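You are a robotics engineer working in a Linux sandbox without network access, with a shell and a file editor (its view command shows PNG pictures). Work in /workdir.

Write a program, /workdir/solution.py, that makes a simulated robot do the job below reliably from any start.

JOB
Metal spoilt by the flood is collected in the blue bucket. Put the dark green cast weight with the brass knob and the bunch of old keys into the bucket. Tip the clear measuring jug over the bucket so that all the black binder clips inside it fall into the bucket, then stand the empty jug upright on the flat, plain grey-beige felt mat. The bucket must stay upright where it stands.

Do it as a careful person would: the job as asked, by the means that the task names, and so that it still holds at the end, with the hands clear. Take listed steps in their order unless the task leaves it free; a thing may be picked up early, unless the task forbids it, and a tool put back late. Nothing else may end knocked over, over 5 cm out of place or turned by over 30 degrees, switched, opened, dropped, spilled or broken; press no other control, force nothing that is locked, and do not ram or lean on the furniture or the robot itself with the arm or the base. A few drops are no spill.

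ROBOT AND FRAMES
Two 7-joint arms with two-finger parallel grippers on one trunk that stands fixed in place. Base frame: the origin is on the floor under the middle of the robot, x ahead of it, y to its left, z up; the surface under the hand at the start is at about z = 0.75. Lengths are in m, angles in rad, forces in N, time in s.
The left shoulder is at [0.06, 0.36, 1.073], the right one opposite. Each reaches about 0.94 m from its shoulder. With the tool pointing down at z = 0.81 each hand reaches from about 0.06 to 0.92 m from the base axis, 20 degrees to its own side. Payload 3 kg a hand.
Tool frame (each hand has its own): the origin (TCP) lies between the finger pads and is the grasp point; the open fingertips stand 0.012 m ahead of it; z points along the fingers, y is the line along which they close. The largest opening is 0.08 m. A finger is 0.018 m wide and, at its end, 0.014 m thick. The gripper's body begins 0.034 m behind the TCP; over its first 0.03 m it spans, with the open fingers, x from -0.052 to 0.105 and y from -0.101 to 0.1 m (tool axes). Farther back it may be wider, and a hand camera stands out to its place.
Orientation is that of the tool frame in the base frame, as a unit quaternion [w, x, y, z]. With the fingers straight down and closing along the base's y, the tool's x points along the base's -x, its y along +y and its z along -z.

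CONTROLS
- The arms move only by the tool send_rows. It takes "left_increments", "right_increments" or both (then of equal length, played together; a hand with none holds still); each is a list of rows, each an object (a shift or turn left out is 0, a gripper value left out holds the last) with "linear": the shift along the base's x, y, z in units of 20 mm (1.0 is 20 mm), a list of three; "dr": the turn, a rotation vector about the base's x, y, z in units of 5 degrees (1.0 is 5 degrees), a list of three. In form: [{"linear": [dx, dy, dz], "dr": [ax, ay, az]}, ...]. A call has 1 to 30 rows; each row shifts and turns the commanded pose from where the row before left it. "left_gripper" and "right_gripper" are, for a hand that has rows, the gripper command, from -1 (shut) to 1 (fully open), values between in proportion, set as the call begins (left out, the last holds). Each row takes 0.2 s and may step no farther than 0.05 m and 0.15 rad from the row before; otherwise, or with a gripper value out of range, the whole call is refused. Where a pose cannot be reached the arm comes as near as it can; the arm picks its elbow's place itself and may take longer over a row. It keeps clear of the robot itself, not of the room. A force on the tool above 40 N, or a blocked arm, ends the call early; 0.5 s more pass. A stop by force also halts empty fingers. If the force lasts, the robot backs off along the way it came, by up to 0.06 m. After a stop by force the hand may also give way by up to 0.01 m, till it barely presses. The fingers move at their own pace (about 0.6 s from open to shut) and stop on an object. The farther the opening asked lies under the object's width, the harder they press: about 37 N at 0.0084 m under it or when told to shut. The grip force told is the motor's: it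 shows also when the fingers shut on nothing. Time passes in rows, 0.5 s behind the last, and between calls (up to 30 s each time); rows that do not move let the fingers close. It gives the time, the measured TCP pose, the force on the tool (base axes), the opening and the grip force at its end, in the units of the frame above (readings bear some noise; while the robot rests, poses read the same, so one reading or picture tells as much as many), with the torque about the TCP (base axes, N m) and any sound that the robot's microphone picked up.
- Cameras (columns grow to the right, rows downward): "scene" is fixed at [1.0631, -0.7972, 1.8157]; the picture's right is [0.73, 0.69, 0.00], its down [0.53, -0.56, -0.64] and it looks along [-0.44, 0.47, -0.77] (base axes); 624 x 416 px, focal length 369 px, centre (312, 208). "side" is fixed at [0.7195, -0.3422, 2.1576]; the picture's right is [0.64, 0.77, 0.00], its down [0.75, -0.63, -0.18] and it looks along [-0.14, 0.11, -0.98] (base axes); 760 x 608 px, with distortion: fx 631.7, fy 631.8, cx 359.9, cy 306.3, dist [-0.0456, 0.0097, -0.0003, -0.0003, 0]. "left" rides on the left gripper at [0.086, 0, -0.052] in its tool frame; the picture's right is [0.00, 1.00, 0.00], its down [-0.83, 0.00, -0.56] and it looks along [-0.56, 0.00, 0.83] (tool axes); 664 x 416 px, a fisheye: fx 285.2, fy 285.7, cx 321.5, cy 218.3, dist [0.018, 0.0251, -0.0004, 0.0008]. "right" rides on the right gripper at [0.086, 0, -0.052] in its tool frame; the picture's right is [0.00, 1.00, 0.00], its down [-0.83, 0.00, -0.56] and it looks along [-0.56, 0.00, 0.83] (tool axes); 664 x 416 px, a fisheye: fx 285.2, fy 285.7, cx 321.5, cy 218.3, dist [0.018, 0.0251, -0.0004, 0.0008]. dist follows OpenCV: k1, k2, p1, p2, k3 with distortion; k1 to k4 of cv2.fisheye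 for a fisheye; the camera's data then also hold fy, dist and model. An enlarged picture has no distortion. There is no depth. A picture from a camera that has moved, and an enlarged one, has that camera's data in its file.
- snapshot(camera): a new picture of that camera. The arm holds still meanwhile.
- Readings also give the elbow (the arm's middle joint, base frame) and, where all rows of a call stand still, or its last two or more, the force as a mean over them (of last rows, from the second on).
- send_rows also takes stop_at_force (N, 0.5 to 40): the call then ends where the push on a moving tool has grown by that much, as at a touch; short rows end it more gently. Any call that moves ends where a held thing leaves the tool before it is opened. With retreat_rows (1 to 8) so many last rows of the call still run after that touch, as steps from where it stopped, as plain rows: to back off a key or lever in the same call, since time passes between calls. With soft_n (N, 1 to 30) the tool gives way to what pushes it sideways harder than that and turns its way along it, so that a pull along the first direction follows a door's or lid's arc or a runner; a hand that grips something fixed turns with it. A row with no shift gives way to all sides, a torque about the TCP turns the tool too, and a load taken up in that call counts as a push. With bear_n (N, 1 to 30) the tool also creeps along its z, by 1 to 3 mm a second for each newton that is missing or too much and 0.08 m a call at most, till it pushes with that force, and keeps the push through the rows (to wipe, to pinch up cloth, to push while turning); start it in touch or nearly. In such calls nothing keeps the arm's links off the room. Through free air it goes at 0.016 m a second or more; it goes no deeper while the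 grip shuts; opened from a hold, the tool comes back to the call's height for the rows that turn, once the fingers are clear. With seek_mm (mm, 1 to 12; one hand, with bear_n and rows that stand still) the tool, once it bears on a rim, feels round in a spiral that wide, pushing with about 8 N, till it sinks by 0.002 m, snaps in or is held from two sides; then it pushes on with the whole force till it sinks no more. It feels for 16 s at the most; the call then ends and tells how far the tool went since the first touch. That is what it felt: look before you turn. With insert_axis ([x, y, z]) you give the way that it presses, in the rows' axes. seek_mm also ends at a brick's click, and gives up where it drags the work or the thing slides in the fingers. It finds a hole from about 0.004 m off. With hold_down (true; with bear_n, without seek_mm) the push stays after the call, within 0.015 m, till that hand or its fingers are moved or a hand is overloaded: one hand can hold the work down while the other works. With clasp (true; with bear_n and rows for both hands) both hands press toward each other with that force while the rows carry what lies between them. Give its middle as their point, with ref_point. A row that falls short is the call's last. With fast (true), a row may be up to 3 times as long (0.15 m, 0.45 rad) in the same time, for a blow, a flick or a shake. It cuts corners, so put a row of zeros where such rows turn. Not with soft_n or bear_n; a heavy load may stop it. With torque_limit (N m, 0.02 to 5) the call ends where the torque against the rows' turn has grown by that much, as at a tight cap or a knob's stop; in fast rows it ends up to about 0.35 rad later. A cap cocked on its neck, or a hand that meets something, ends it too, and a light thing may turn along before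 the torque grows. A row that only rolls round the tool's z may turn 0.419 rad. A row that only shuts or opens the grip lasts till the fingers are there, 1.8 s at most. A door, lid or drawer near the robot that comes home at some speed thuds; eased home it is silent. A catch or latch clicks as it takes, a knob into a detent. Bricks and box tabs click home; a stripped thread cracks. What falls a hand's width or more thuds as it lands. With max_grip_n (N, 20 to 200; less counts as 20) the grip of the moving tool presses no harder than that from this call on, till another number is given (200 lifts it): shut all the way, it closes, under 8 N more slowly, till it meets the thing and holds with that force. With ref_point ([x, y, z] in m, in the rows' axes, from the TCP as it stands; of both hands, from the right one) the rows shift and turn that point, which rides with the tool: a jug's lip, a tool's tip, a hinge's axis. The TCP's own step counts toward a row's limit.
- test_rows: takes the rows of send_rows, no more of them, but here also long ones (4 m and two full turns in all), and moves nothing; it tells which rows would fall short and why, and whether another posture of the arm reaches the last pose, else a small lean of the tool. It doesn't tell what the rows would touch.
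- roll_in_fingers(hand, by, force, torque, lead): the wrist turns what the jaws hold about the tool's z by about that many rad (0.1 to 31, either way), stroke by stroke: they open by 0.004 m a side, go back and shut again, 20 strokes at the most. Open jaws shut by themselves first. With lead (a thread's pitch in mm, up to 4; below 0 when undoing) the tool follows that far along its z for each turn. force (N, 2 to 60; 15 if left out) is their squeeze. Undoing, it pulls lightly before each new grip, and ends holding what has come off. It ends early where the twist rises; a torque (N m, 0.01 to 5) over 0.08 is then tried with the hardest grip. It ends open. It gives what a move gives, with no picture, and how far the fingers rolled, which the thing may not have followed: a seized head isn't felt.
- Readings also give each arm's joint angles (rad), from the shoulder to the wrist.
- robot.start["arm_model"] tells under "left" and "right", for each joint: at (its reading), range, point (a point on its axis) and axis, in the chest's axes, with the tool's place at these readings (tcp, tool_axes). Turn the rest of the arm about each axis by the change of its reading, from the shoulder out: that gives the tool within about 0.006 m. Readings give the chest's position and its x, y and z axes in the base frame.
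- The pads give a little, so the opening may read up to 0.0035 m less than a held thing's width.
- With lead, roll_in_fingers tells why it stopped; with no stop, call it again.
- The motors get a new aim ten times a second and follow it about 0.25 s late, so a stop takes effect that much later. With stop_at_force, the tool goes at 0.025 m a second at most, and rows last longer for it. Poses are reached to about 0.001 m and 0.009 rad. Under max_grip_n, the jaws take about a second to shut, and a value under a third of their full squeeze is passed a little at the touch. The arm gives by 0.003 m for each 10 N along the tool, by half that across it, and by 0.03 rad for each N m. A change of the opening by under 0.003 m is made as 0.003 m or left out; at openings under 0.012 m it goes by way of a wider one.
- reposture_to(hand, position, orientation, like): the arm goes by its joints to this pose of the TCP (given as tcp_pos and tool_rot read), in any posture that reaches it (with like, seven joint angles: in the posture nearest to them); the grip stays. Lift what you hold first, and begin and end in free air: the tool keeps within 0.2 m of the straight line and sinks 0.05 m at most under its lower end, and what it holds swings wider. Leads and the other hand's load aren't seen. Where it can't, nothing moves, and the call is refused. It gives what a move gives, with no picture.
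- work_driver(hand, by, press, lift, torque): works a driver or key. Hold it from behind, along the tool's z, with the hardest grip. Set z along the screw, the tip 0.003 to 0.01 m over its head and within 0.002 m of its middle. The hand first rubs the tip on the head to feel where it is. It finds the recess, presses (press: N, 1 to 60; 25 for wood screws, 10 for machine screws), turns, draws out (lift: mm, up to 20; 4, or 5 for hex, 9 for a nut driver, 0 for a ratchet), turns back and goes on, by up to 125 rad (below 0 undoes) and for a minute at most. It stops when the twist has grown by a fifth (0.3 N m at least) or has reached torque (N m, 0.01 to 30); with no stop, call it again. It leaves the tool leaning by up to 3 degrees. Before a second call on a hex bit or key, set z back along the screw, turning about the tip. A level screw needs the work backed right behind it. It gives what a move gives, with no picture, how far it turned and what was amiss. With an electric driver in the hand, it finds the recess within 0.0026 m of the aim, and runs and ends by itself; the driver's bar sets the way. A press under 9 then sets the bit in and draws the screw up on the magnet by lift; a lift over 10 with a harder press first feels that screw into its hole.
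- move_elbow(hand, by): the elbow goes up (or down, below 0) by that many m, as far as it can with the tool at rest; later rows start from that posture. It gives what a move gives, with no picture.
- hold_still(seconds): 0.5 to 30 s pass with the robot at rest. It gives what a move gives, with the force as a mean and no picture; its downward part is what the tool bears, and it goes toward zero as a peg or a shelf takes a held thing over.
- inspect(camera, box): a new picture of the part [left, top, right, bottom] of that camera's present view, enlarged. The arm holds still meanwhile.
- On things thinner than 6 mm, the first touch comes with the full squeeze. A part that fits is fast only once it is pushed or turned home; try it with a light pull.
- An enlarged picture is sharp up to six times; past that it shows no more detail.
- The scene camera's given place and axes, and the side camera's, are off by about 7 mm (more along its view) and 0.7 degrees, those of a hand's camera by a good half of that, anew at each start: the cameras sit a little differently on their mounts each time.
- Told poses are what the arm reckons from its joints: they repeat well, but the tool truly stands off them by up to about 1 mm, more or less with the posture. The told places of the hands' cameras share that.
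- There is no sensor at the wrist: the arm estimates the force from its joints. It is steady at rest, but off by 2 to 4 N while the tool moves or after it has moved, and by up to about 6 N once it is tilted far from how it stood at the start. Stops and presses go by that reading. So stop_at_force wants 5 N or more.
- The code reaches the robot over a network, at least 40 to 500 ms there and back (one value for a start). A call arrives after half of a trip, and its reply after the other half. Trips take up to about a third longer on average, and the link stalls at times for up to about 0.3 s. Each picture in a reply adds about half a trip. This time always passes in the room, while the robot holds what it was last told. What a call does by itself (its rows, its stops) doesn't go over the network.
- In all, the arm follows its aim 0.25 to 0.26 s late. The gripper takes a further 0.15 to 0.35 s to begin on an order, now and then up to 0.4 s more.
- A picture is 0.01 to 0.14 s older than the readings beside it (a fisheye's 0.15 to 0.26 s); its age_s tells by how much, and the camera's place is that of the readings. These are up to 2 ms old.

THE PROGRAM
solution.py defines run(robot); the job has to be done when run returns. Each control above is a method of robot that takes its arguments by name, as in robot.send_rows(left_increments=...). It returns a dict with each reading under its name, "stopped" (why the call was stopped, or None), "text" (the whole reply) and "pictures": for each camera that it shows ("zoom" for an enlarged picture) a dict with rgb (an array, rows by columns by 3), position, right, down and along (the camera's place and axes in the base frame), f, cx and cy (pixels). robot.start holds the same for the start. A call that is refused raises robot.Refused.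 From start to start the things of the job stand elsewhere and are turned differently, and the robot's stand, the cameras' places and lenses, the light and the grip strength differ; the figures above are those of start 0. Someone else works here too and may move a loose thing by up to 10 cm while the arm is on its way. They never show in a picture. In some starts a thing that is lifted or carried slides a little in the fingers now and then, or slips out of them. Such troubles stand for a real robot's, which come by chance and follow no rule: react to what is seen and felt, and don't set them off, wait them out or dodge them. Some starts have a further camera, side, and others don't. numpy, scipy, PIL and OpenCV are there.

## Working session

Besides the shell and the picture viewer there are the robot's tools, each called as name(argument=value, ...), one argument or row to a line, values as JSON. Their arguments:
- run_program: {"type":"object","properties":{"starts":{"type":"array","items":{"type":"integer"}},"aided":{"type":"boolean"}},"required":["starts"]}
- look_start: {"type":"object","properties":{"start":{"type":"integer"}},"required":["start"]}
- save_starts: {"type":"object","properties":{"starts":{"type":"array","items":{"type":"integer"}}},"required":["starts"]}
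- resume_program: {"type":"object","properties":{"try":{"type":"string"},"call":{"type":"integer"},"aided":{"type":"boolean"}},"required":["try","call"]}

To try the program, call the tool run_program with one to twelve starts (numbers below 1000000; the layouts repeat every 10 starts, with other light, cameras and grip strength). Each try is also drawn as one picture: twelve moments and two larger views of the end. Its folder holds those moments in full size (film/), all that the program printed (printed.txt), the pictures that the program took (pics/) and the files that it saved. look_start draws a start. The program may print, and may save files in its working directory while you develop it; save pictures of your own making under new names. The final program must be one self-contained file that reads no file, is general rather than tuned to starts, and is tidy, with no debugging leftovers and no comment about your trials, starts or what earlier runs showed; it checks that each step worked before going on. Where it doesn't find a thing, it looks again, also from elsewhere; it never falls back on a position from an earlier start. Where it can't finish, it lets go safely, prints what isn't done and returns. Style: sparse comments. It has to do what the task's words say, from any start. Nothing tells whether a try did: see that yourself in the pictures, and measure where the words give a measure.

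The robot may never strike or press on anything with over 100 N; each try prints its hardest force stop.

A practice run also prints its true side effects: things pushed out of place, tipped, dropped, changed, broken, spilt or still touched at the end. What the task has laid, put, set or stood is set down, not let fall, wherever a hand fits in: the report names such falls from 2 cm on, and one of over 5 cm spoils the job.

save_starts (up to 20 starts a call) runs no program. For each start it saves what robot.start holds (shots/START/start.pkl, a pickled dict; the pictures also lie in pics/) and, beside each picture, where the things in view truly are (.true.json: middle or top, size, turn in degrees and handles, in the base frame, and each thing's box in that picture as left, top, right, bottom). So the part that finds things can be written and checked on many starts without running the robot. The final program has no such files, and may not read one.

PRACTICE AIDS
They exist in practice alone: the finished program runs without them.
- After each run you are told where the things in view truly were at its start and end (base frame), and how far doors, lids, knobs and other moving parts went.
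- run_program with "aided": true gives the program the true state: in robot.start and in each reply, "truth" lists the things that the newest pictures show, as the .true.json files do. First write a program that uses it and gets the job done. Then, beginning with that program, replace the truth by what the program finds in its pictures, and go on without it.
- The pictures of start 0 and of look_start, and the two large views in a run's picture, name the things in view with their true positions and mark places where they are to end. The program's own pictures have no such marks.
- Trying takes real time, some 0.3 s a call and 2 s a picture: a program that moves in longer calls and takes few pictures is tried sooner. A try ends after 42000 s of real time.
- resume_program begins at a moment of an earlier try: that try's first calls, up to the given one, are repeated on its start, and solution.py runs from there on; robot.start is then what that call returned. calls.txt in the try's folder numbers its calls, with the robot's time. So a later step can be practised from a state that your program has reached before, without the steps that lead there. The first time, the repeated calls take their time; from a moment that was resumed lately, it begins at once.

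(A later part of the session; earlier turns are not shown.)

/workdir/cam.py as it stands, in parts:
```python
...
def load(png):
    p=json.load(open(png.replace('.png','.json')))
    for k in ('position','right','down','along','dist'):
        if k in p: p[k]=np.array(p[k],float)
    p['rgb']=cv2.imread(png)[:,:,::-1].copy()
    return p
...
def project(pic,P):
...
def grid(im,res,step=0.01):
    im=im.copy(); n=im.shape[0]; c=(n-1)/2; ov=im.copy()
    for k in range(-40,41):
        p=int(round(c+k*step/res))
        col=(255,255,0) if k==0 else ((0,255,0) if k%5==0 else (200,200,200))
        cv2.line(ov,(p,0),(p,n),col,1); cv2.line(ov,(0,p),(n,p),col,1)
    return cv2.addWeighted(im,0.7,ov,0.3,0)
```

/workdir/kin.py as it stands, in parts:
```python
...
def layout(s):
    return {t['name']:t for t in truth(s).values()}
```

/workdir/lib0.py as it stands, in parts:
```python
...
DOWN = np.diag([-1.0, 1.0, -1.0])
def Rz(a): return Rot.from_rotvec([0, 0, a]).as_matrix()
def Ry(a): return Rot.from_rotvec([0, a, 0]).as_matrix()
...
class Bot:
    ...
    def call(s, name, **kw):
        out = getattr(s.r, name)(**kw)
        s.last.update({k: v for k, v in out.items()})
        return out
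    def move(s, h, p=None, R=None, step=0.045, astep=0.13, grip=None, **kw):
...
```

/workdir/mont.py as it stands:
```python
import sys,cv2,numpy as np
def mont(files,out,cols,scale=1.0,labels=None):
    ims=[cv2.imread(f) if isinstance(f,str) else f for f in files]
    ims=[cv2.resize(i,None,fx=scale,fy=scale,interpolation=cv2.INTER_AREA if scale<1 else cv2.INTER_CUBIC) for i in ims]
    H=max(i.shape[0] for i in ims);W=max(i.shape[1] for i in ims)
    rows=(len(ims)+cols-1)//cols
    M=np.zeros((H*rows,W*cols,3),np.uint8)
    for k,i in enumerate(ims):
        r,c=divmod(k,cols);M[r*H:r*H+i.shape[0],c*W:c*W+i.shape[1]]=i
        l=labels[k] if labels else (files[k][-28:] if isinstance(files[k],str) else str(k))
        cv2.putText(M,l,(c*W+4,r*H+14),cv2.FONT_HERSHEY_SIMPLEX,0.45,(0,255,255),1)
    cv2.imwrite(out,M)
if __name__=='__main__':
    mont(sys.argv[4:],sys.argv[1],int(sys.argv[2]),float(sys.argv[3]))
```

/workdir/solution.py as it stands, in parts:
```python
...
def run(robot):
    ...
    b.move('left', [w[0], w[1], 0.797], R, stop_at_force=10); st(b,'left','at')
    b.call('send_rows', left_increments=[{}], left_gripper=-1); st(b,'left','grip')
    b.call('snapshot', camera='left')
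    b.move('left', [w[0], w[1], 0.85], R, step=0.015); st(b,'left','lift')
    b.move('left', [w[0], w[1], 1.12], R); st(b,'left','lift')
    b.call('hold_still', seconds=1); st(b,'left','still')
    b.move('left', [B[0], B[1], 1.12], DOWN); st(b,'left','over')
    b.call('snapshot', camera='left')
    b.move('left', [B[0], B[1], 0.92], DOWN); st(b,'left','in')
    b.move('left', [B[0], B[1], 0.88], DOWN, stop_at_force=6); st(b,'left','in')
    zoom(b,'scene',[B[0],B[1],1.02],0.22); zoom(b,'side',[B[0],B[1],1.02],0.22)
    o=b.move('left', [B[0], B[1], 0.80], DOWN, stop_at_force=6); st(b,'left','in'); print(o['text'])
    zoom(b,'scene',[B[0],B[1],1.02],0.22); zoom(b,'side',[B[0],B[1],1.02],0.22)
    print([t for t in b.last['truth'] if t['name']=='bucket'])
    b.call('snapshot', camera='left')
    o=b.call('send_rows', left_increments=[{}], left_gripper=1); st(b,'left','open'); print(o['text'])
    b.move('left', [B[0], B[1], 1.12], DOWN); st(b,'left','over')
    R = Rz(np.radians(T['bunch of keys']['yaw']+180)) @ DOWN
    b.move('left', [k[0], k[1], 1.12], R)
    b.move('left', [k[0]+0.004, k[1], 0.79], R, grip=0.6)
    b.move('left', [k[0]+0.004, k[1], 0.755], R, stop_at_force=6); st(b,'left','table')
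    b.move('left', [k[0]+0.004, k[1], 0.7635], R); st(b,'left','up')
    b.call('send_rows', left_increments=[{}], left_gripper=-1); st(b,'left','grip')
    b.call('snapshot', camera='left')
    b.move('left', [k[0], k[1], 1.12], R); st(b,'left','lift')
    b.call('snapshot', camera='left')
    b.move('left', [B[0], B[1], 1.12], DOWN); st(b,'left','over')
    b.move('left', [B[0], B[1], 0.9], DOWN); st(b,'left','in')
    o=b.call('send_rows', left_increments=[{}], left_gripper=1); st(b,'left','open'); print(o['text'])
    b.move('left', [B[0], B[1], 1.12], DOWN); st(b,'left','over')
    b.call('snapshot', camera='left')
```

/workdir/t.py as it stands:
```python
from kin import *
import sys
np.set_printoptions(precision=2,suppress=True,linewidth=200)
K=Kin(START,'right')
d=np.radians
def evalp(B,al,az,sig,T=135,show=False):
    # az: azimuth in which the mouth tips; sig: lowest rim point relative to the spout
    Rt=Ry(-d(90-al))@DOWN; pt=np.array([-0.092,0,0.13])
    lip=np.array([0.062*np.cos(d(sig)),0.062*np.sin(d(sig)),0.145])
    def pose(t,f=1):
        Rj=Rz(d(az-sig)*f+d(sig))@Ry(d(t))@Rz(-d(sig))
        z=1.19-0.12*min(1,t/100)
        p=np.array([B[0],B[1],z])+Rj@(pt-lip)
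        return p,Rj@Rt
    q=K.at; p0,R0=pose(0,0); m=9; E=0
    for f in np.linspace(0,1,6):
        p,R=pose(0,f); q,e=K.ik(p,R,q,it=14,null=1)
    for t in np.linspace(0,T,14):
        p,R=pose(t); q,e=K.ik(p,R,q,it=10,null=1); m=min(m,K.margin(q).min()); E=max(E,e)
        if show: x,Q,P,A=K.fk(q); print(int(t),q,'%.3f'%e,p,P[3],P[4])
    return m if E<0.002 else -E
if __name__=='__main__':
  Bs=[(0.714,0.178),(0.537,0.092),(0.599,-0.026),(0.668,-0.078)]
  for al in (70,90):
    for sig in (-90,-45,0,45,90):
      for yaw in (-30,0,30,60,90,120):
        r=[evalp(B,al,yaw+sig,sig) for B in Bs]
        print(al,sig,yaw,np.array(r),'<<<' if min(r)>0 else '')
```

```bash
cd /workdir; cat > t2.py <<'E'
from t import *
for B in [(0.714,0.178),(0.537,0.092),(0.668,-0.078)]:
    az=np.degrees(np.arctan2(B[1]+.36,B[0]-.06)); print(B,az)
    for al in (60,65,70):
      for sig in (-90,-75,-60,-45):
        print(al,sig,np.array([evalp(B,al,az+dy+sig,sig,T=140) for dy in (-50,-40,-30,-20,-10,0,10,20)]))
evalp((0.714,0.178),70,-60,-75,140,True)
E
python3 t2.py
```

```text
(0.714, 0.178) 39.44173825369387
60 -90 [-1.   -0.17 -0.12 -0.35  0.19  0.35  0.38  0.37]
60 -75 [-1.03 -0.42  0.1   0.34  0.38  0.37  0.28 -0.07]
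60 -60 [-0.02  0.32  0.38  0.38 -0.02 -0.07 -0.14 -0.19]
60 -45 [ 0.42  0.37 -0.03 -0.09 -0.17 -0.24 -0.31 -0.33]
65 -90 [-0.21 -0.16 -0.44  0.1   0.36  0.38  0.39  0.36]
65 -75 [-1.03 -0.   -1.18 -1.12 -1.03 -0.92 -0.73 -0.74]
65 -60 [-1.41  0.35  0.38  0.36 -0.07 -0.09 -0.16 -0.22]
65 -45 [-0.01  0.34 -0.04 -0.1  -0.16 -0.25 -0.32 -0.34]
70 -90 [-0.18 -0.03  0.48  0.75  0.52 -1.64  0.39  0.33]
70 -75 [-0.05 -0.02  0.75 -1.57  0.41  0.35 -0.06 -0.11]
70 -60 [-0.03 -0.    0.35  0.3  -0.04 -0.11 -0.16 -0.23]
70 -45 [-0.03  0.3  -0.05 -0.13 -0.17 -0.22 -0.33 -0.38]
(0.537, 0.092) 43.458504988300916
60 -90 [-0.67 -0.04  0.09  0.3   0.49  0.66  0.77  0.77]
60 -75 [0.1  0.34 0.54 0.68 0.8  0.75 0.72 0.73]
60 -60 [0.57 0.71 0.88 0.84 0.75 0.7  0.68 0.53]
60 -45 [ 0.6   0.91  0.9   0.79  0.71 -0.01 -0.07 -0.12]
65 -90 [-0.08  0.04  0.22  0.41  0.59  0.76  0.83  0.83]
65 -75 [0.2  0.42 0.61 0.74 0.87 0.81 0.79 0.79]
65 -60 [0.61 0.75 0.92 0.9  0.82 0.77 0.73 0.41]
65 -45 [ 0.66  0.95  0.95  0.85  0.67 -0.02 -0.07 -0.13]
70 -90 [-0.01  0.18  0.35  0.52  0.7   0.83  0.9   0.89]
70 -75 [0.31 0.51 0.67 0.8  0.94 0.88 0.85 0.84]
70 -60 [ 0.66  0.81  0.98  0.96  0.89  0.84  0.65 -0.02]
70 -45 [ 0.72  0.99  0.99  0.82  0.61 -0.07 -0.07 -0.18]
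(0.668, -0.078) 24.882614810354156
60 -90 [-0.49 -0.04  0.08  0.27  0.44  0.6   0.74  0.8 ]
60 -75 [0.1  0.32 0.52 0.67 0.8  0.78 0.75 0.76]
60 -60 [ 0.61  0.75  0.91  0.88  0.79  0.73  0.71 -0.  ]
60 -45 [ 0.62  0.85  0.95  0.83  0.69 -0.03 -0.08 -0.15]
65 -90 [-0.26  0.03  0.19  0.36  0.53  0.68  0.82  0.86]
65 -75 [0.19 0.4  0.58 0.73 0.85 0.85 0.82 0.82]
65 -60 [ 0.64  0.79  0.93  0.94  0.86  0.8   0.7  -0.04]
65 -45 [ 0.69  0.92  1.    0.87  0.63 -0.03 -0.08 -0.15]
70 -90 [-0.01  0.15  0.3   0.47  0.63  0.77  0.9   0.86]
70 -75 [0.29 0.48 0.64 0.79 0.9  0.9  0.84 0.79]
70 -60 [ 0.68  0.83  0.95  0.97  0.9   0.83  0.63 -0.04]
70 -45 [ 0.75  0.97  0.98  0.82  0.57 -0.03 -0.12 -0.17]
0 [ 0.89  1.43  0.02  0.1  -0.29  2.27  0.43] 0.408 [0.59 0.21 1.18] [ 0.26 -0.11  1.04] [0.5  0.19 1.13]
10 [ 0.91  1.73  0.1   0.1  -0.21  2.49  0.42] 0.670 [0.59 0.21 1.18] [ 0.24 -0.12  0.94] [0.48 0.19 0.92]
21 [ 0.86  1.66  0.2   0.1  -0.1   2.63  0.52] 0.668 [0.59 0.21 1.18] [ 0.25 -0.12  0.96] [0.51 0.18 0.97]
32 [0.87 1.73 0.32 0.1  0.05 2.64 0.64] 0.721 [0.6  0.2  1.18] [ 0.23 -0.11  0.95] [0.5  0.18 0.92]
43 [0.87 1.73 0.44 0.1  0.2  2.69 0.76] 0.738 [0.6  0.2  1.19] [ 0.23 -0.11  0.95] [0.49 0.18 0.93]
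53 [0.88 1.73 0.55 0.1  0.35 2.67 0.88] 0.745 [0.61 0.19 1.19] [ 0.22 -0.1   0.95] [0.49 0.19 0.93]
64 [0.91 1.73 0.66 0.1  0.5  2.65 0.99] 0.760 [0.61 0.18 1.18] [ 0.21 -0.09  0.96] [0.46 0.2  0.93]
75 [0.96 1.73 0.76 0.1  0.65 2.65 1.1 ] 0.786 [0.62 0.16 1.18] [ 0.19 -0.08  0.96] [0.43 0.22 0.93]
86 [1.04 1.73 0.86 0.1  0.81 2.65 1.23] 0.831 [0.63 0.15 1.17] [ 0.16 -0.07  0.97] [0.39 0.25 0.94]
96 [1.16 1.73 0.98 0.1  0.99 2.67 1.39] 0.907 [0.63 0.14 1.16] [ 0.12 -0.05  0.98] [0.3  0.29 0.94]
107 [1.39 1.73 1.16 0.1  1.23 2.71 1.66] 1.041 [0.64 0.12 1.16] [ 0.04 -0.04  0.99] [0.15 0.33 0.95]
118 [1.98 1.72 1.8  0.1  1.9  2.72 2.08] 1.134 [0.65 0.11 1.15] [-0.14 -0.1   1.04] [-0.25  0.27  0.98]
129 [2.86 0.63 2.19 0.1  2.25 1.6  2.08] 1.185 [0.66 0.1  1.15] [-0.1  -0.38  1.36] [-0.33 -0.28  1.66]
140 [2.86 0.58 0.88 0.1  0.94 1.38 2.08] 1.650 [0.67 0.08 1.14] [-0.17 -0.36  1.31] [-0.34 -0.28  1.65]
```

```bash
cd /workdir; cat > t3.py <<'E'
from cam import *; from mont import mont
P='runs/002_start0/pics/'
def vrect(pic,c,half,res):
    n=int(round(2*half/res)); g=(np.arange(n)-(n-1)/2)*res
    Z,X=np.meshgrid(c[2]-g,c[0]+g,indexing='ij')
    uv=project(pic,np.stack([X,np.full_like(X,c[1]),Z],-1)).astype(np.float32)
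    return cv2.remap(pic['rgb'],uv[...,0],uv[...,1],cv2.INTER_CUBIC)
ims=[]
for f in ('019_zoom','018_right'):
    p=load(P+f+'.png'); ims.append(grid(vrect(p,[.65-0.02,-.292,.82],.1,.000333),.000333))
mont([i[:,:,::-1] for i in ims],'v/a.png',2)
E
python3 t3.py
cat lib0.py > solution.py; cat >> solution.py <<'E'
def zoom(b, cam, P, half):
    pic = b.r.start['pictures'][cam]
    c = (np.array(P) - pic['position']) @ np.array([pic['right'], pic['down'], pic['along']]).T
    u, v = pic['f'] * c[:2] / c[2] + [pic['cx'], pic['cy']]; r = half * pic['f'] / c[2]
    H, W = pic['rgb'].shape[:2]
    return b.call('inspect', camera=cam, box=[int(max(0,u - 1.4*r)), int(max(0,v - r)), int(min(W,u + 1.4*r)), int(min(H,v + r))])
def st(b, h, tag):
    l = b.last
    print(tag, l['stopped'], l[h+'_tcp_pos'], 'F', l[h+'_force'], 'M', l[h+'_moment'], 'w', l[h+'_gripper_width'], l[h+'_finger_force'], l[h+'_joint angles'], [x for x in l['text'].split('\n') if not x.startswith(('left','right','chest','time'))])
def run(robot):
    b = Bot(robot); d=np.radians
    T = {t['name']: t for t in robot.start['truth']}
    B = np.array(T['bucket']['centre']); J = np.array(T['measuring jug']['centre']); J=np.array([J[0]+.015,J[1],.75]); M=np.array(T['pressing felt']['centre'])
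    b.move('left',[0.45,0.5,1.25])
    Rt=Ry(-d(20))@DOWN; pt=np.array([-0.092,0,0.128])
    b.move('right', J+pt+[0,0,.15], Rt); st(b,'right','above')
    b.call('snapshot', camera='right')
    b.move('right', J+pt-0.06*Rt[:,2], Rt); st(b,'right','above')
    b.call('snapshot', camera='right')
    b.move('right', J+pt, Rt, stop_at_force=8); st(b,'right','at')
    b.call('send_rows', right_increments=[{}], right_gripper=-1); st(b,'right','grip')
    b.call('snapshot', camera='right')
    zoom(b,'scene',J+[0,0,.1],.13)
    b.move('right', J+pt+[0,0,.3], Rt); st(b,'right','up')
    b.call('snapshot', camera='right'); print([t for t in b.last['truth'] if 'jug' in t['name']])
    az=np.arctan2(B[1]+.36,B[0]-.06); sig=d(-70); yaw=az-d(12)
    lip=np.array([0.062*np.cos(sig),0.062*np.sin(sig),0.145])
    def pose(t):
        Rj=Rz(yaw+sig)@Ry(d(t))@Rz(-sig)
        z=1.19-0.12*min(1,t/100)
        return np.array([B[0],B[1],z])+Rj@(pt-lip),Rj@Rt
    b.move('right', J+pt+[0,0,.3], Rt)
    b.move('right', J+pt+[0,0,.31], Rt)
    b.move('right', *pose(0)); st(b,'right','over')
    for t in (30,60,80,100,110,120,130,140):
        b.move('right', *pose(t)); st(b,'right','t%d'%t)
        if t>=100:
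            b.call('snapshot', camera='right'); print([(x['name'],x['centre'],x['tilt']) for x in b.last['truth'] if 'jug' in x['name'] or 'clip' in x['name']])
        if t in (100,140): zoom(b,'scene',[B[0],B[1]-.05,1.05],.28); zoom(b,'side',[B[0],B[1]-.05,1.05],.28)
    for t in (110,80,40,0):
        b.move('right', *pose(t)); st(b,'right','t%d'%t)
    P=np.array([M[0],M[1],0.755]); Rj=Rz(0.0)
    b.move('right', P+Rj@pt+[0,0,.3], Rj@Rt); st(b,'right','mat')
    b.move('right', P+Rj@pt+[0,0,.03], Rj@Rt); st(b,'right','mat')
    b.call('send_rows', right_increments=[{}], right_gripper=1); st(b,'right','open')
    b.move('right', P+Rj@pt+[0,0,.3], Rj@Rt); st(b,'right','mat')
E
```

```text
(no output)
```

View /workdir/v/a.png

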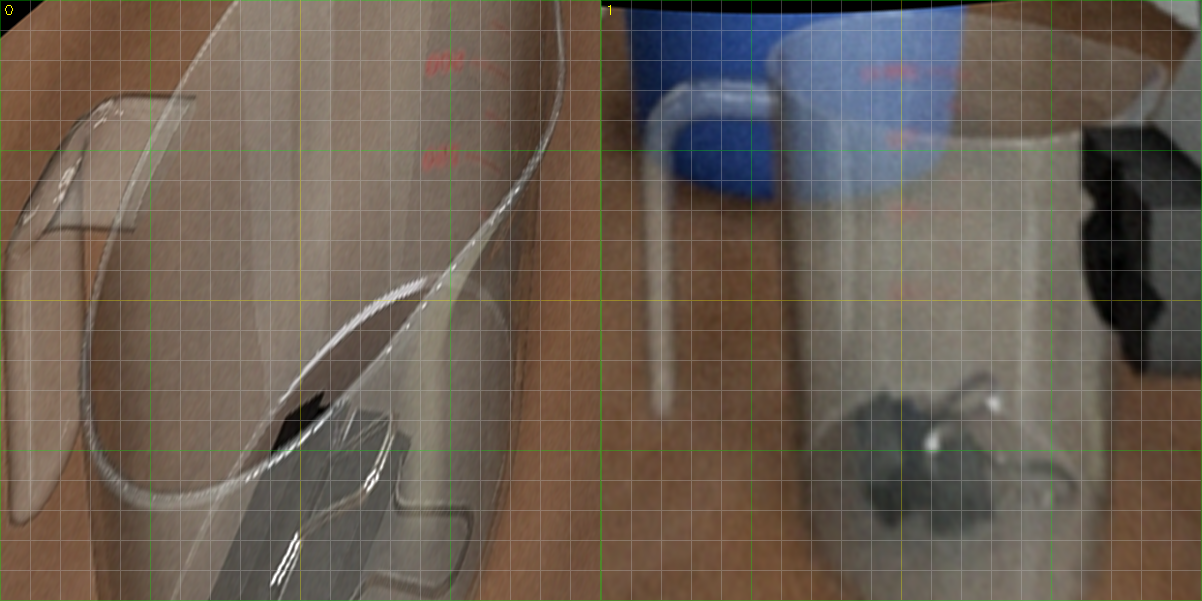

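run_program(
  starts=[0],
  aided=true,
)

```text
start 0: the program ran to its end; ended at 48 s after 39 calls; force stops 0; side effects: none; picture: runs/004_start0/film.png
truly, at the start (base frame, m): bench weight middle [0.62, 0.373, 0.777], turned 7.0 degrees; bucket middle [0.608, 0.004, 0.882], turned -14.0 degrees; bunch of keys middle [0.722, 0.453, 0.753], turned -178.0 degrees; measuring jug middle [0.635, -0.292, 0.822], turned 180.0 degrees; binder clip middle [0.667, -0.292, 0.762], turned -90.0 degrees; binder clip middle [0.643, -0.292, 0.778], turned -90.0 degrees; pressing felt middle [0.544, -0.621, 0.752], turned 52.0 degrees; bucket handle middle [0.576, -0.125, 0.988], turned to 93.0 degrees (shut 93.0, open -93.0)
truly, at the end (base frame, m): bench weight middle [0.62, 0.373, 0.777], turned 7.0 degrees; bucket middle [0.608, 0.004, 0.882], turned -14.0 degrees; bunch of keys middle [0.722, 0.453, 0.753], turned -178.0 degrees; measuring jug middle [0.543, -0.623, 0.827], turned 180.0 degrees; binder clip middle [0.583, -0.031, 0.756], turned 64.0 degrees; binder clip middle [0.668, -0.047, 0.756], turned -27.0 degrees; pressing felt middle [0.544, -0.621, 0.752], turned 52.0 degrees
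truly, parts that move: bucket handle turns from 93 (shut) to -93 (open) degrees: 93 at the start, 93 to 93 on the way, 93 at the end; wet hardback cover turns from 0 (shut) to 178 (open) degrees: -0 at the start, -0 to -0 on the way, -0 at the end
089, 0.206, 0.091, 1.99, 1.463, 1.763, -0.237] []
[('measuring jug', [0.558, 0.039, 1.147], 100), ('binder clip', [0.546, 0.102, 1.128], 107), ('binder clip', [0.531, 0.069, 1.108], 137)]
t110 None [0.554, -0.0654, 1.1629] F [-0.2, -1.0, -1.4] M [-0.16, 0.06, -0.15] w 0.022 37.0 [0.051, 0.29, 0.094, 1.976, 1.564, 1.888, -0.218] []
[('measuring jug', [0.572, 0.027, 1.154], 109), ('binder clip', [0.633, 0.018, 0.77], 74), ('binder clip', [0.661, -0.042, 0.774], 147)]
t120 None [0.5648, -0.0777, 1.1593] F [-0.2, -1.6, -0.3] M [-0.16, 0.01, 0.11] w 0.022 37.2 [0.017, 0.356, 0.106, 1.977, 1.658, 1.977, -0.188] ['heard: thud, thud']
[('measuring jug', [0.583, 0.016, 1.159], 118), ('binder clip', [0.583, -0.031, 0.756], 166), ('binder clip', [0.668, -0.047, 0.756], 166)]
t130 None [0.5746, -0.089, 1.1527] F [1.1, -0.8, 0.0] M [-0.18, -0.11, 0.18] w 0.022 37.0 [-0.016, 0.431, 0.133, 1.984, 1.761, 2.073, -0.143] []
[('measuring jug', [0.593, 0.004, 1.163], 129), ('binder clip', [0.583, -0.031, 0.756], 166), ('binder clip', [0.668, -0.047, 0.756], 166)]
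t140 None [0.5836, -0.0982, 1.1429] F [1.1, -0.8, 0.5] M [-0.25, -0.13, 0.24] w 0.022 36.8 [-0.045, 0.504, 0.168, 1.988, 1.854, 2.154, -0.094] []
[('measuring jug', [0.606, -0.008, 1.159], 137), ('binder clip', [0.583, -0.031, 0.756], 166), ('binder clip', [0.668, -0.047, 0.756], 166)]
t110 None [0.5539, -0.0656, 1.1639] F [0.3, -0.4, -0.1] M [-0.22, -0.01, 0.13] w 0.022 37.4 [0.045, 0.283, 0.099, 1.979, 1.562, 1.878, -0.218] []
t80 None [0.5213, -0.0282, 1.1833] F [1.9, -1.0, -1.2] M [-0.17, 0.13, 0.27] w 0.022 37.1 [0.15, 0.051, 0.127, 1.998, 1.264, 1.531, -0.22] []
t40 None [0.4884, 0.008, 1.1889] F [1.2, -1.3, -0.2] M [0.02, 0.27, 0.29] w 0.022 36.8 [0.253, -0.145, 0.278, 2.042, 0.742, 1.103, -0.028] []
t0 None [0.482, 0.0164, 1.1726] F [1.9, 0.0, -2.0] M [-0.04, 0.33, 0.29] w 0.022 36.7 [0.215, -0.195, 0.511, 2.101, -0.033, 0.888, 0.372] []
mat None [0.451, -0.6207, 1.1834] F [1.9, 0.5, -1.8] M [-0.03, 0.21, -0.01] w 0.022 37.6 [-0.108, -0.511, -0.468, 2.334, -0.047, 0.972, -0.532] []
mat None [0.452, -0.6205, 0.9128] F [3.9, 1.1, -0.5] M [-0.2, 0.57, 0.24] w 0.022 37.1 [0.278, -0.012, -0.829, 2.635, 0.672, 0.272, -1.189] []
open None [0.4516, -0.6208, 0.9133] F [2.0, 1.0, 0.2] M [-0.13, 0.31, 0.09] w 0.0799 0.0 [0.274, -0.014, -0.827, 2.635, 0.658, 0.274, -1.178] []
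mat None [0.4526, -0.6204, 1.1827] F [1.0, 0.9, -0.2] M [-0.17, 0.02, 0.16] w 0.0799 0.0 [-0.117, -0.508, -0.459, 2.335, -0.037, 0.962, -0.536] []
```

```bash
cd /workdir; python3 - <<'E'
a=open('runs/003_start0/solution.py').read()
b=open('runs/004_start0/solution.py').read()
a=a.replace('def run(robot):\n    b = Bot(robot)','def run1(robot,b):')
a='\n'.join(l for l in a.split('\n') if 'zoom(b,' not in l.replace('def zoom(b,','') and 'snapshot' not in l and '0.80], DOWN' not in l)
b=b[b.index('def run(robot)'):].replace("b = Bot(robot); d=np.radians","b = Bot(robot); d=np.radians; run1(robot,b)")
b='\n'.join(l for l in b.split('\n') if 'zoom(b,' not in l and 'snapshot' not in l and 'if t>=100' not in l)
open('solution.py','w').write((a+'\n'+b).replace("def st(b, h, tag):","def st(b, h, tag):\n    return").replace("print(o['text'])","pass").replace("print([t for t in b.last['truth'] if t['name']=='bucket'])","pass"))
E
R=runs/004_start0; head -7 $R/printed.txt | cut -c1-250; python3 mont.py v/a.png 4 0.7 $(ls $R/pics/0*right.png | tail -n +2| head -7) $R/pics/*zoom.png
```

```text
above None [0.558, -0.2919, 1.0282] F [0.2, -0.1, 1.3] M [0.06, -0.07, 0.18] w 0.0799 0.0 [0.028, -0.209, 0.115, 2.543, -0.059, 0.461, 0.195] []
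above None [0.5378, -0.292, 0.9342] F [1.0, 0.9, 1.4] M [-0.07, 0.06, 0.37] w 0.0799 0.2 [-0.024, -0.045, 0.145, 2.667, -0.213, 0.175, 0.326] []
at None [0.5575, -0.2922, 0.8783] F [1.8, 0.3, 0.6] M [-0.1, 0.03, 0.1] w 0.0799 0.1 [0.024, 0.169, 0.035, 2.58, -0.504, 0.052, 0.552] []
grip None [0.5578, -0.2921, 0.8779] F [2.1, -0.2, 0.6] M [-0.06, 0.04, 0.09] w 0.022 37.5 [0.024, 0.171, 0.035, 2.58, -0.504, 0.052, 0.552] []
up None [0.5571, -0.2921, 1.1782] F [1.9, 0.3, -2.2] M [0.01, 0.29, 0.19] w 0.022 37.4 [-0.028, -0.38, 0.157, 2.293, 0.024, 0.887, 0.12] []
[{'name': 'measuring jug', 'centre': [0.634, -0.292, 1.122], 'size': [0.173, 0.12, 0.145], 'yaw': 180.0, 'tilt': 0, 'foot_top_z': [1.049, 1.196], 'handles': [[0.554, -0.292, 1.13]]}]
over None [0.4814, 0.0156, 1.1735] F [1.3, 0.5, -1.4] M [-0.19, 0.3, 0.06] w 0.022 36.9 [0.197, -0.202, 0.527, 2.103, -0.028, 0.887, 0.367] []
```

View /workdir/v/a.png

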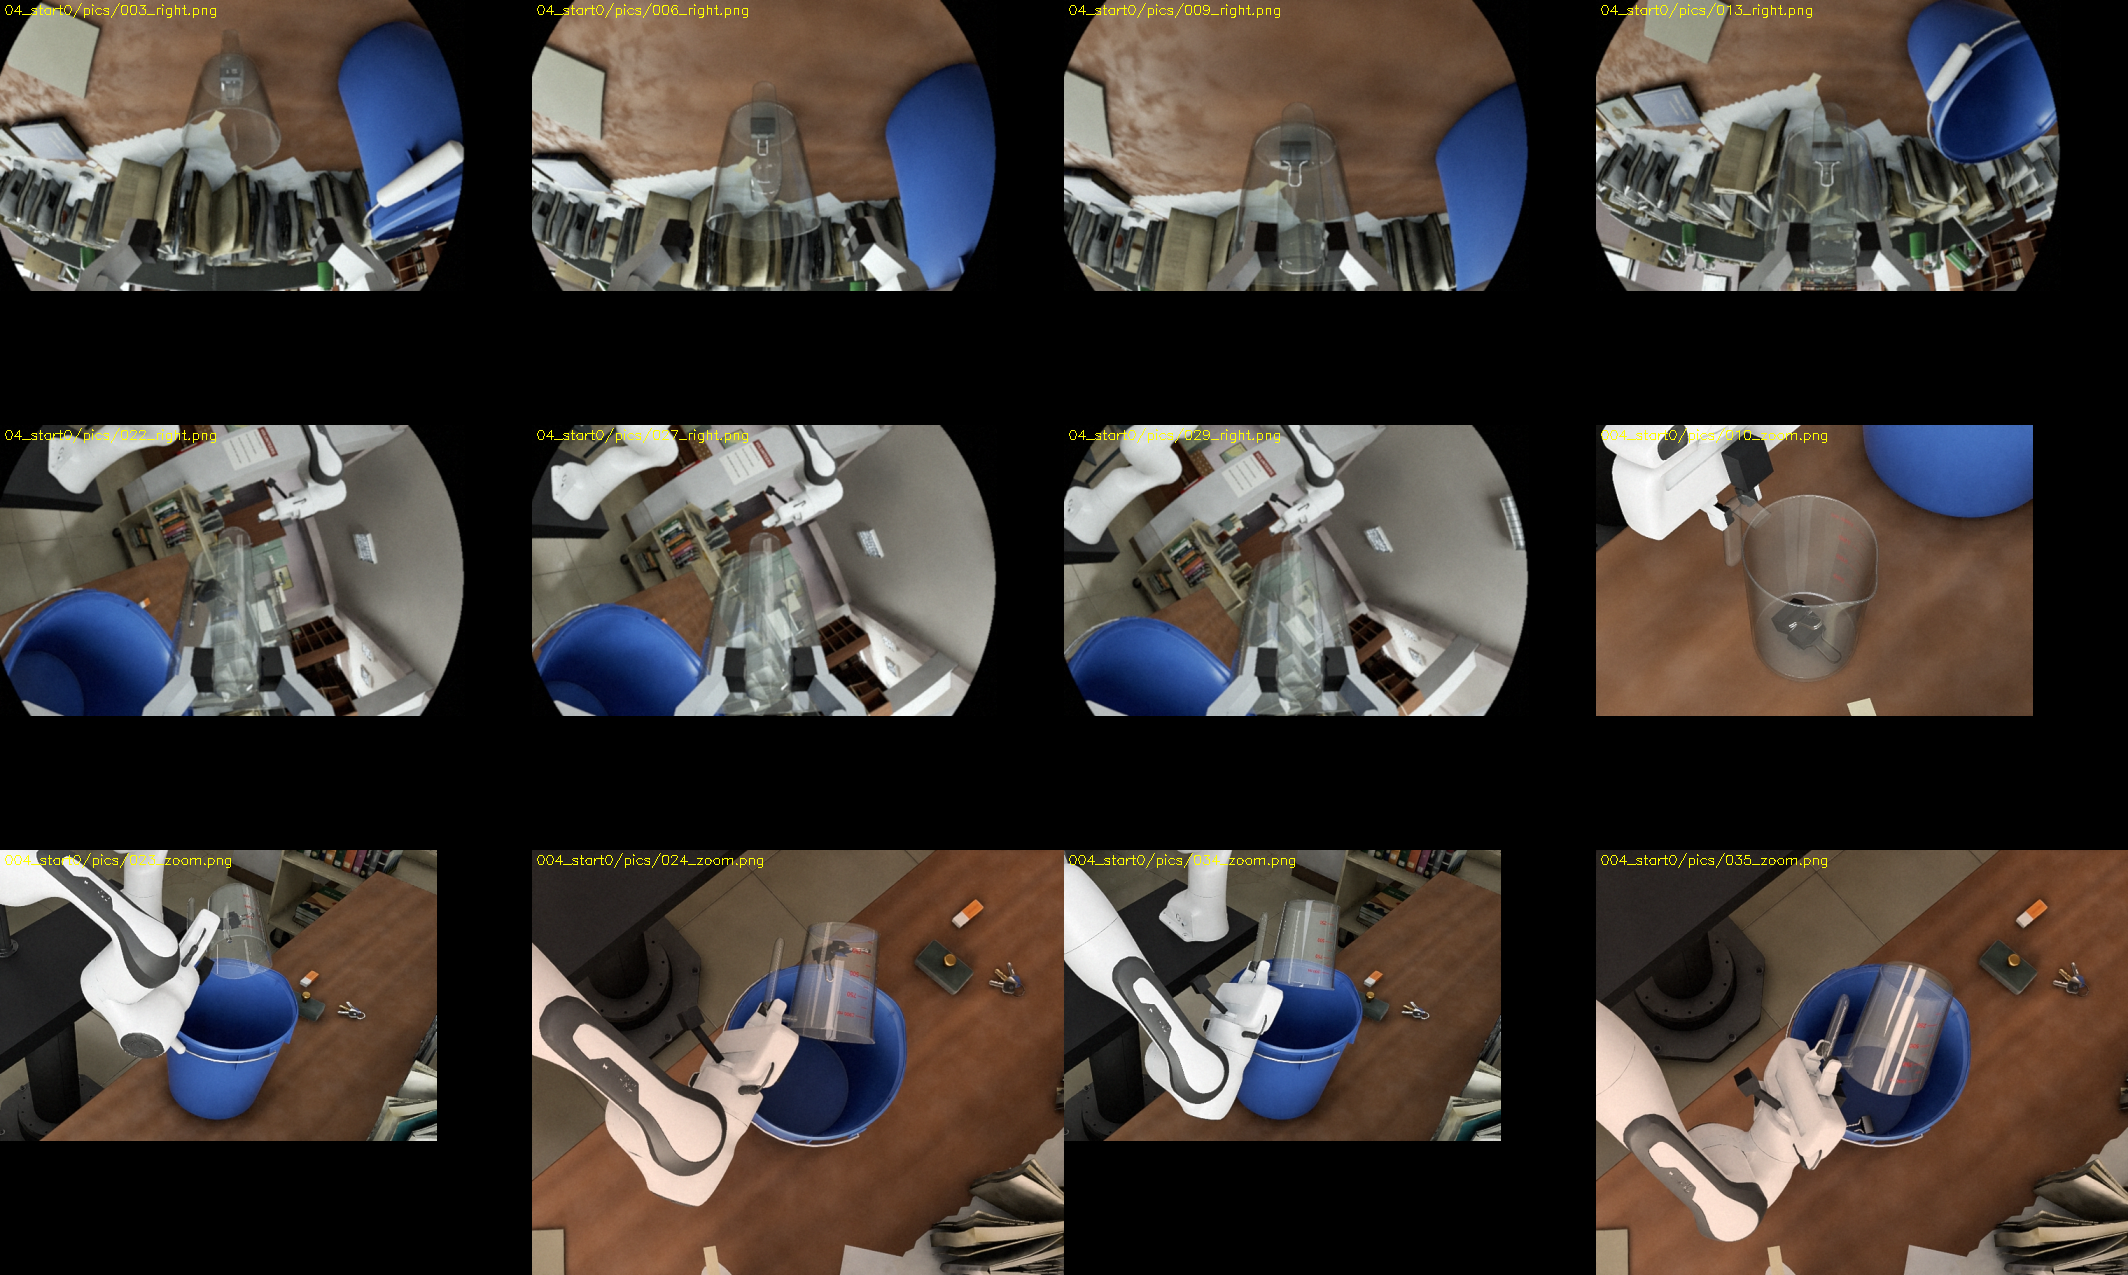

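run_program(
  starts=[0],
  aided=true,
)

```text
start 0: the program ran to its end; ended at 95 s after 47 calls; force stops 0; side effects: none; picture: runs/005_start0/film.png
truly, at the start (base frame, m): bench weight middle [0.62, 0.373, 0.777], turned 7.0 degrees; bucket middle [0.608, 0.004, 0.882], turned -14.0 degrees; bunch of keys middle [0.722, 0.453, 0.753], turned -178.0 degrees; measuring jug middle [0.635, -0.292, 0.822], turned 180.0 degrees; binder clip middle [0.667, -0.292, 0.762], turned -90.0 degrees; binder clip middle [0.643, -0.292, 0.778], turned -90.0 degrees; pressing felt middle [0.544, -0.621, 0.752], turned 52.0 degrees; bucket handle middle [0.576, -0.125, 0.988], turned to 93.0 degrees (shut 93.0, open -93.0)
truly, at the end (base frame, m): bench weight middle [0.607, 0.005, 0.781], turned 1.0 degrees; bucket middle [0.608, 0.004, 0.882], turned -14.0 degrees; bunch of keys middle [0.538, -0.005, 0.773], turned -163.0 degrees; measuring jug middle [0.537, -0.622, 0.827], turned 180.0 degrees; binder clip middle [0.597, -0.051, 0.769], turned -132.0 degrees; binder clip middle [0.571, -0.041, 0.762], turned 69.0 degrees; pressing felt middle [0.544, -0.621, 0.752], turned 52.0 degrees
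truly, parts that move: bucket handle turns from 93 (shut) to -93 (open) degrees: 93 at the start, 93 to 93 on the way, 93 at the end; wet hardback cover turns from 0 (shut) to 178 (open) degrees: -0 at the start, -0 to -0 on the way, -0 at the end
```

```bash
cd /workdir; python3 - <<'E'
a=open('solution.py').read()
a=a.replace("[B[0], B[1], 0.92]","[B[0], B[1], 1.05]").replace("[B[0], B[1], 0.88], DOWN, stop_at_force=6","[B[0], B[1], 1.04], DOWN").replace("[B[0], B[1], 0.9]","[B[0], B[1], 1.05]").replace("[0,0,.03]","[0,0,.07]")
open('solution.py','w').write(a)
E
```

```text
(no output)
```

run_program(
  starts=[0],
  aided=true,
)

```text
start 0: the program ran to its end; ended at 89 s after 47 calls; force stops 0; side effects: none; picture: runs/006_start0/film.png
truly, at the start (base frame, m): bench weight middle [0.62, 0.373, 0.777], turned 7.0 degrees; bucket middle [0.608, 0.004, 0.882], turned -14.0 degrees; bunch of keys middle [0.722, 0.453, 0.753], turned -178.0 degrees; measuring jug middle [0.635, -0.292, 0.822], turned 180.0 degrees; binder clip middle [0.667, -0.292, 0.762], turned -90.0 degrees; binder clip middle [0.643, -0.292, 0.778], turned -90.0 degrees; pressing felt middle [0.544, -0.621, 0.752], turned 52.0 degrees; bucket handle middle [0.576, -0.125, 0.988], turned to 93.0 degrees (shut 93.0, open -93.0)
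truly, at the end (base frame, m): bench weight middle [0.62, 0.372, 0.777], turned 7.0 degrees; bucket middle [0.608, 0.004, 0.882], turned -14.0 degrees; bunch of keys middle [0.593, 0.003, 0.757], turned -152.0 degrees; measuring jug middle [0.518, -0.622, 0.827], turned 180.0 degrees; binder clip middle [0.615, 0.036, 0.765], turned 176.0 degrees; binder clip middle [0.682, 0.004, 0.762], turned 12.0 degrees; pressing felt middle [0.544, -0.621, 0.752], turned 52.0 degrees
truly, parts that move: bucket handle turns from 93 (shut) to -93 (open) degrees: 93 at the start, 93 to 93 on the way, 93 at the end; wet hardback cover turns from 0 (shut) to 178 (open) degrees: -0 at the start, -0 to -0 on the way, -0 at the end
```

```bash
cd /workdir; diff runs/005_start0/solution.py runs/006_start0/solution.py; head -14 runs/006_start0/calls.txt | tr '\n' ';'; echo; head -14 runs/005_start0/calls.txt | tr '\n' ';'; cat runs/006_start0/printed.txt; python3 -c "
import cv2; i=cv2.imread('runs/006_start0/film.png'); cv2.imwrite('v/a.png',i[:600])"
```

```text
54,55c54,55
<     b.move('left', [B[0], B[1], 0.92], DOWN); st(b,'left','in')
<     b.move('left', [B[0], B[1], 0.88], DOWN, stop_at_force=6); st(b,'left','in')
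---
>     b.move('left', [B[0], B[1], 1.05], DOWN); st(b,'left','in')
>     b.move('left', [B[0], B[1], 1.04], DOWN); st(b,'left','in')
67c67
<     b.move('left', [B[0], B[1], 0.9], DOWN); st(b,'left','in')
---
>     b.move('left', [B[0], B[1], 1.05], DOWN); st(b,'left','in')
97c97
<     b.move('right', P+Rj@pt+[0,0,.03], Rj@Rt); st(b,'right','mat')
---
>     b.move('right', P+Rj@pt+[0,0,.07], Rj@Rt); st(b,'right','mat')
1 2.8 s send_rows;2 5.4 s send_rows;3 8.2 s send_rows;4 9.6 s send_rows;5 11.1 s send_rows;6 13.1 s send_rows;7 14.7 s hold_still;8 17.2 s send_rows;9 18.2 s send_rows;10 19.1 s send_rows;11 20.9 s send_rows;12 21.9 s send_rows;13 25.5 s send_rows;14 27.9 s send_rows;
1 2.8 s send_rows;2 5.4 s send_rows;3 8.2 s send_rows;4 9.6 s send_rows;5 11.0 s send_rows;6 13.1 s send_rows;7 14.7 s hold_still;8 17.1 s send_rows;9 18.9 s send_rows;10 21.2 s send_rows;11 23.2 s send_rows;12 25.2 s send_rows;13 28.0 s send_rows;14 30.4 s send_rows;
```

View /workdir/v/a.png

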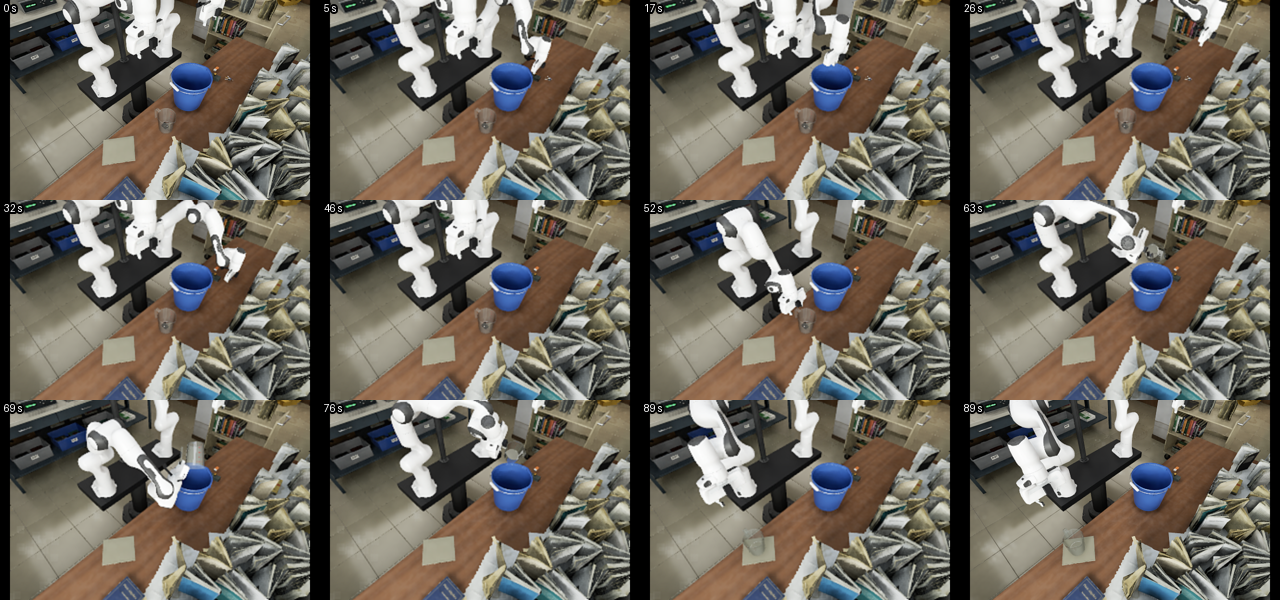

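```bash
cd /workdir; python3 - <<'E'
a=open('solution.py').read()
a=a.replace("def st(b, h, tag):\n    return","def st(b, h, tag):\n    if tag not in ('lift','open'): return\n    print(tag,b.last['stopped'],b.last[h+'_gripper_width'],[x for x in b.last['text'].split('\\n') if not x.startswith(('left','right','chest','time'))]); return")
open('solution.py','w').write(a)
E
```

```text
(no output)
```

run_program(
  starts=[0],
  aided=true,
)

```text
start 0: the program ran to its end; ended at 86 s after 47 calls; force stops 0; side effects: water jug was dropped, not set down; picture: runs/007_start0/film.png
truly, at the start (base frame, m): bench weight middle [0.62, 0.373, 0.777], turned 7.0 degrees; bucket middle [0.608, 0.004, 0.882], turned -14.0 degrees; bunch of keys middle [0.722, 0.453, 0.753], turned -178.0 degrees; measuring jug middle [0.635, -0.292, 0.822], turned 180.0 degrees; binder clip middle [0.667, -0.292, 0.762], turned -90.0 degrees; binder clip middle [0.643, -0.292, 0.778], turned -90.0 degrees; pressing felt middle [0.544, -0.621, 0.752], turned 52.0 degrees; bucket handle middle [0.576, -0.125, 0.988], turned to 93.0 degrees (shut 93.0, open -93.0)
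truly, at the end (base frame, m): bench weight middle [0.608, 0.007, 0.781], turned 0.0 degrees; bucket middle [0.608, 0.004, 0.882], turned -14.0 degrees; bunch of keys middle [0.692, 0.398, 0.753], turned -179.0 degrees; measuring jug middle [0.539, -0.628, 0.827], turned 177.0 degrees; binder clip middle [0.591, -0.064, 0.756], turned -149.0 degrees; binder clip middle [0.53, -0.002, 0.779], turned 39.0 degrees; pressing felt middle [0.544, -0.621, 0.752], turned 52.0 degrees
truly, parts that move: bucket handle turns from 93 (shut) to -93 (open) degrees: 93 at the start, 93 to 93 on the way, 93 at the end; wet hardback cover turns from 0 (shut) to 178 (open) degrees: -0 at the start, -0 to -0 on the way, -0 at the end
lift None 0.0234 []
lift None 0.0234 []
open None 0.0799 ['heard: thud']
lift stopped in row 7 (left hand): the held thing left the tool; the commanded pose is now the measured one 0.0 ['heard: thud', 'stopped in row 7 (left hand): the held thing left the tool; the commanded pose is now the measured one']
open None 0.0799 []
open None 0.0796 []
```

```bash
cd /workdir
cat > t3.py <<'E'
from cam import *; from mont import mont; from kin import layout
def tmap(pic,x0,x1,y0,y1,z,res):
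    X,Y=np.meshgrid(np.arange(x0,x1,res),np.arange(y0,y1,res),indexing='ij')
    uv=project(pic,np.stack([X,Y,np.full_like(X,z)],-1)).astype(np.float32)
    return cv2.remap(pic['rgb'],uv[...,0],uv[...,1],cv2.INTER_LINEAR)
ims=[]
for s in range(10):
    a=tmap(load(f'shots/{s}/pics/000_right.png'),.25,1.1,-.9,0,.75,.003); b=tmap(load(f'shots/{s}/pics/000_left.png'),.25,1.1,0,1.0,.75,.003)
    im=np.ascontiguousarray(np.hstack([a,b])[:,:,::-1]); L=layout(s)
    px=lambda p:(int((p[1]+.9)/.003),int((p[0]-.25)/.003))
    for n,r in (('bucket',.137),('bunch of keys',.105),('bench weight',.105),('measuring jug',.06)): cv2.circle(im,px(L[n]['centre']),int(r/.003),(0,255,0),1)
    ims.append(im)
mont(ims,'v/a.png',3)
E
python3 t3.py
```

```text
(no output)
```

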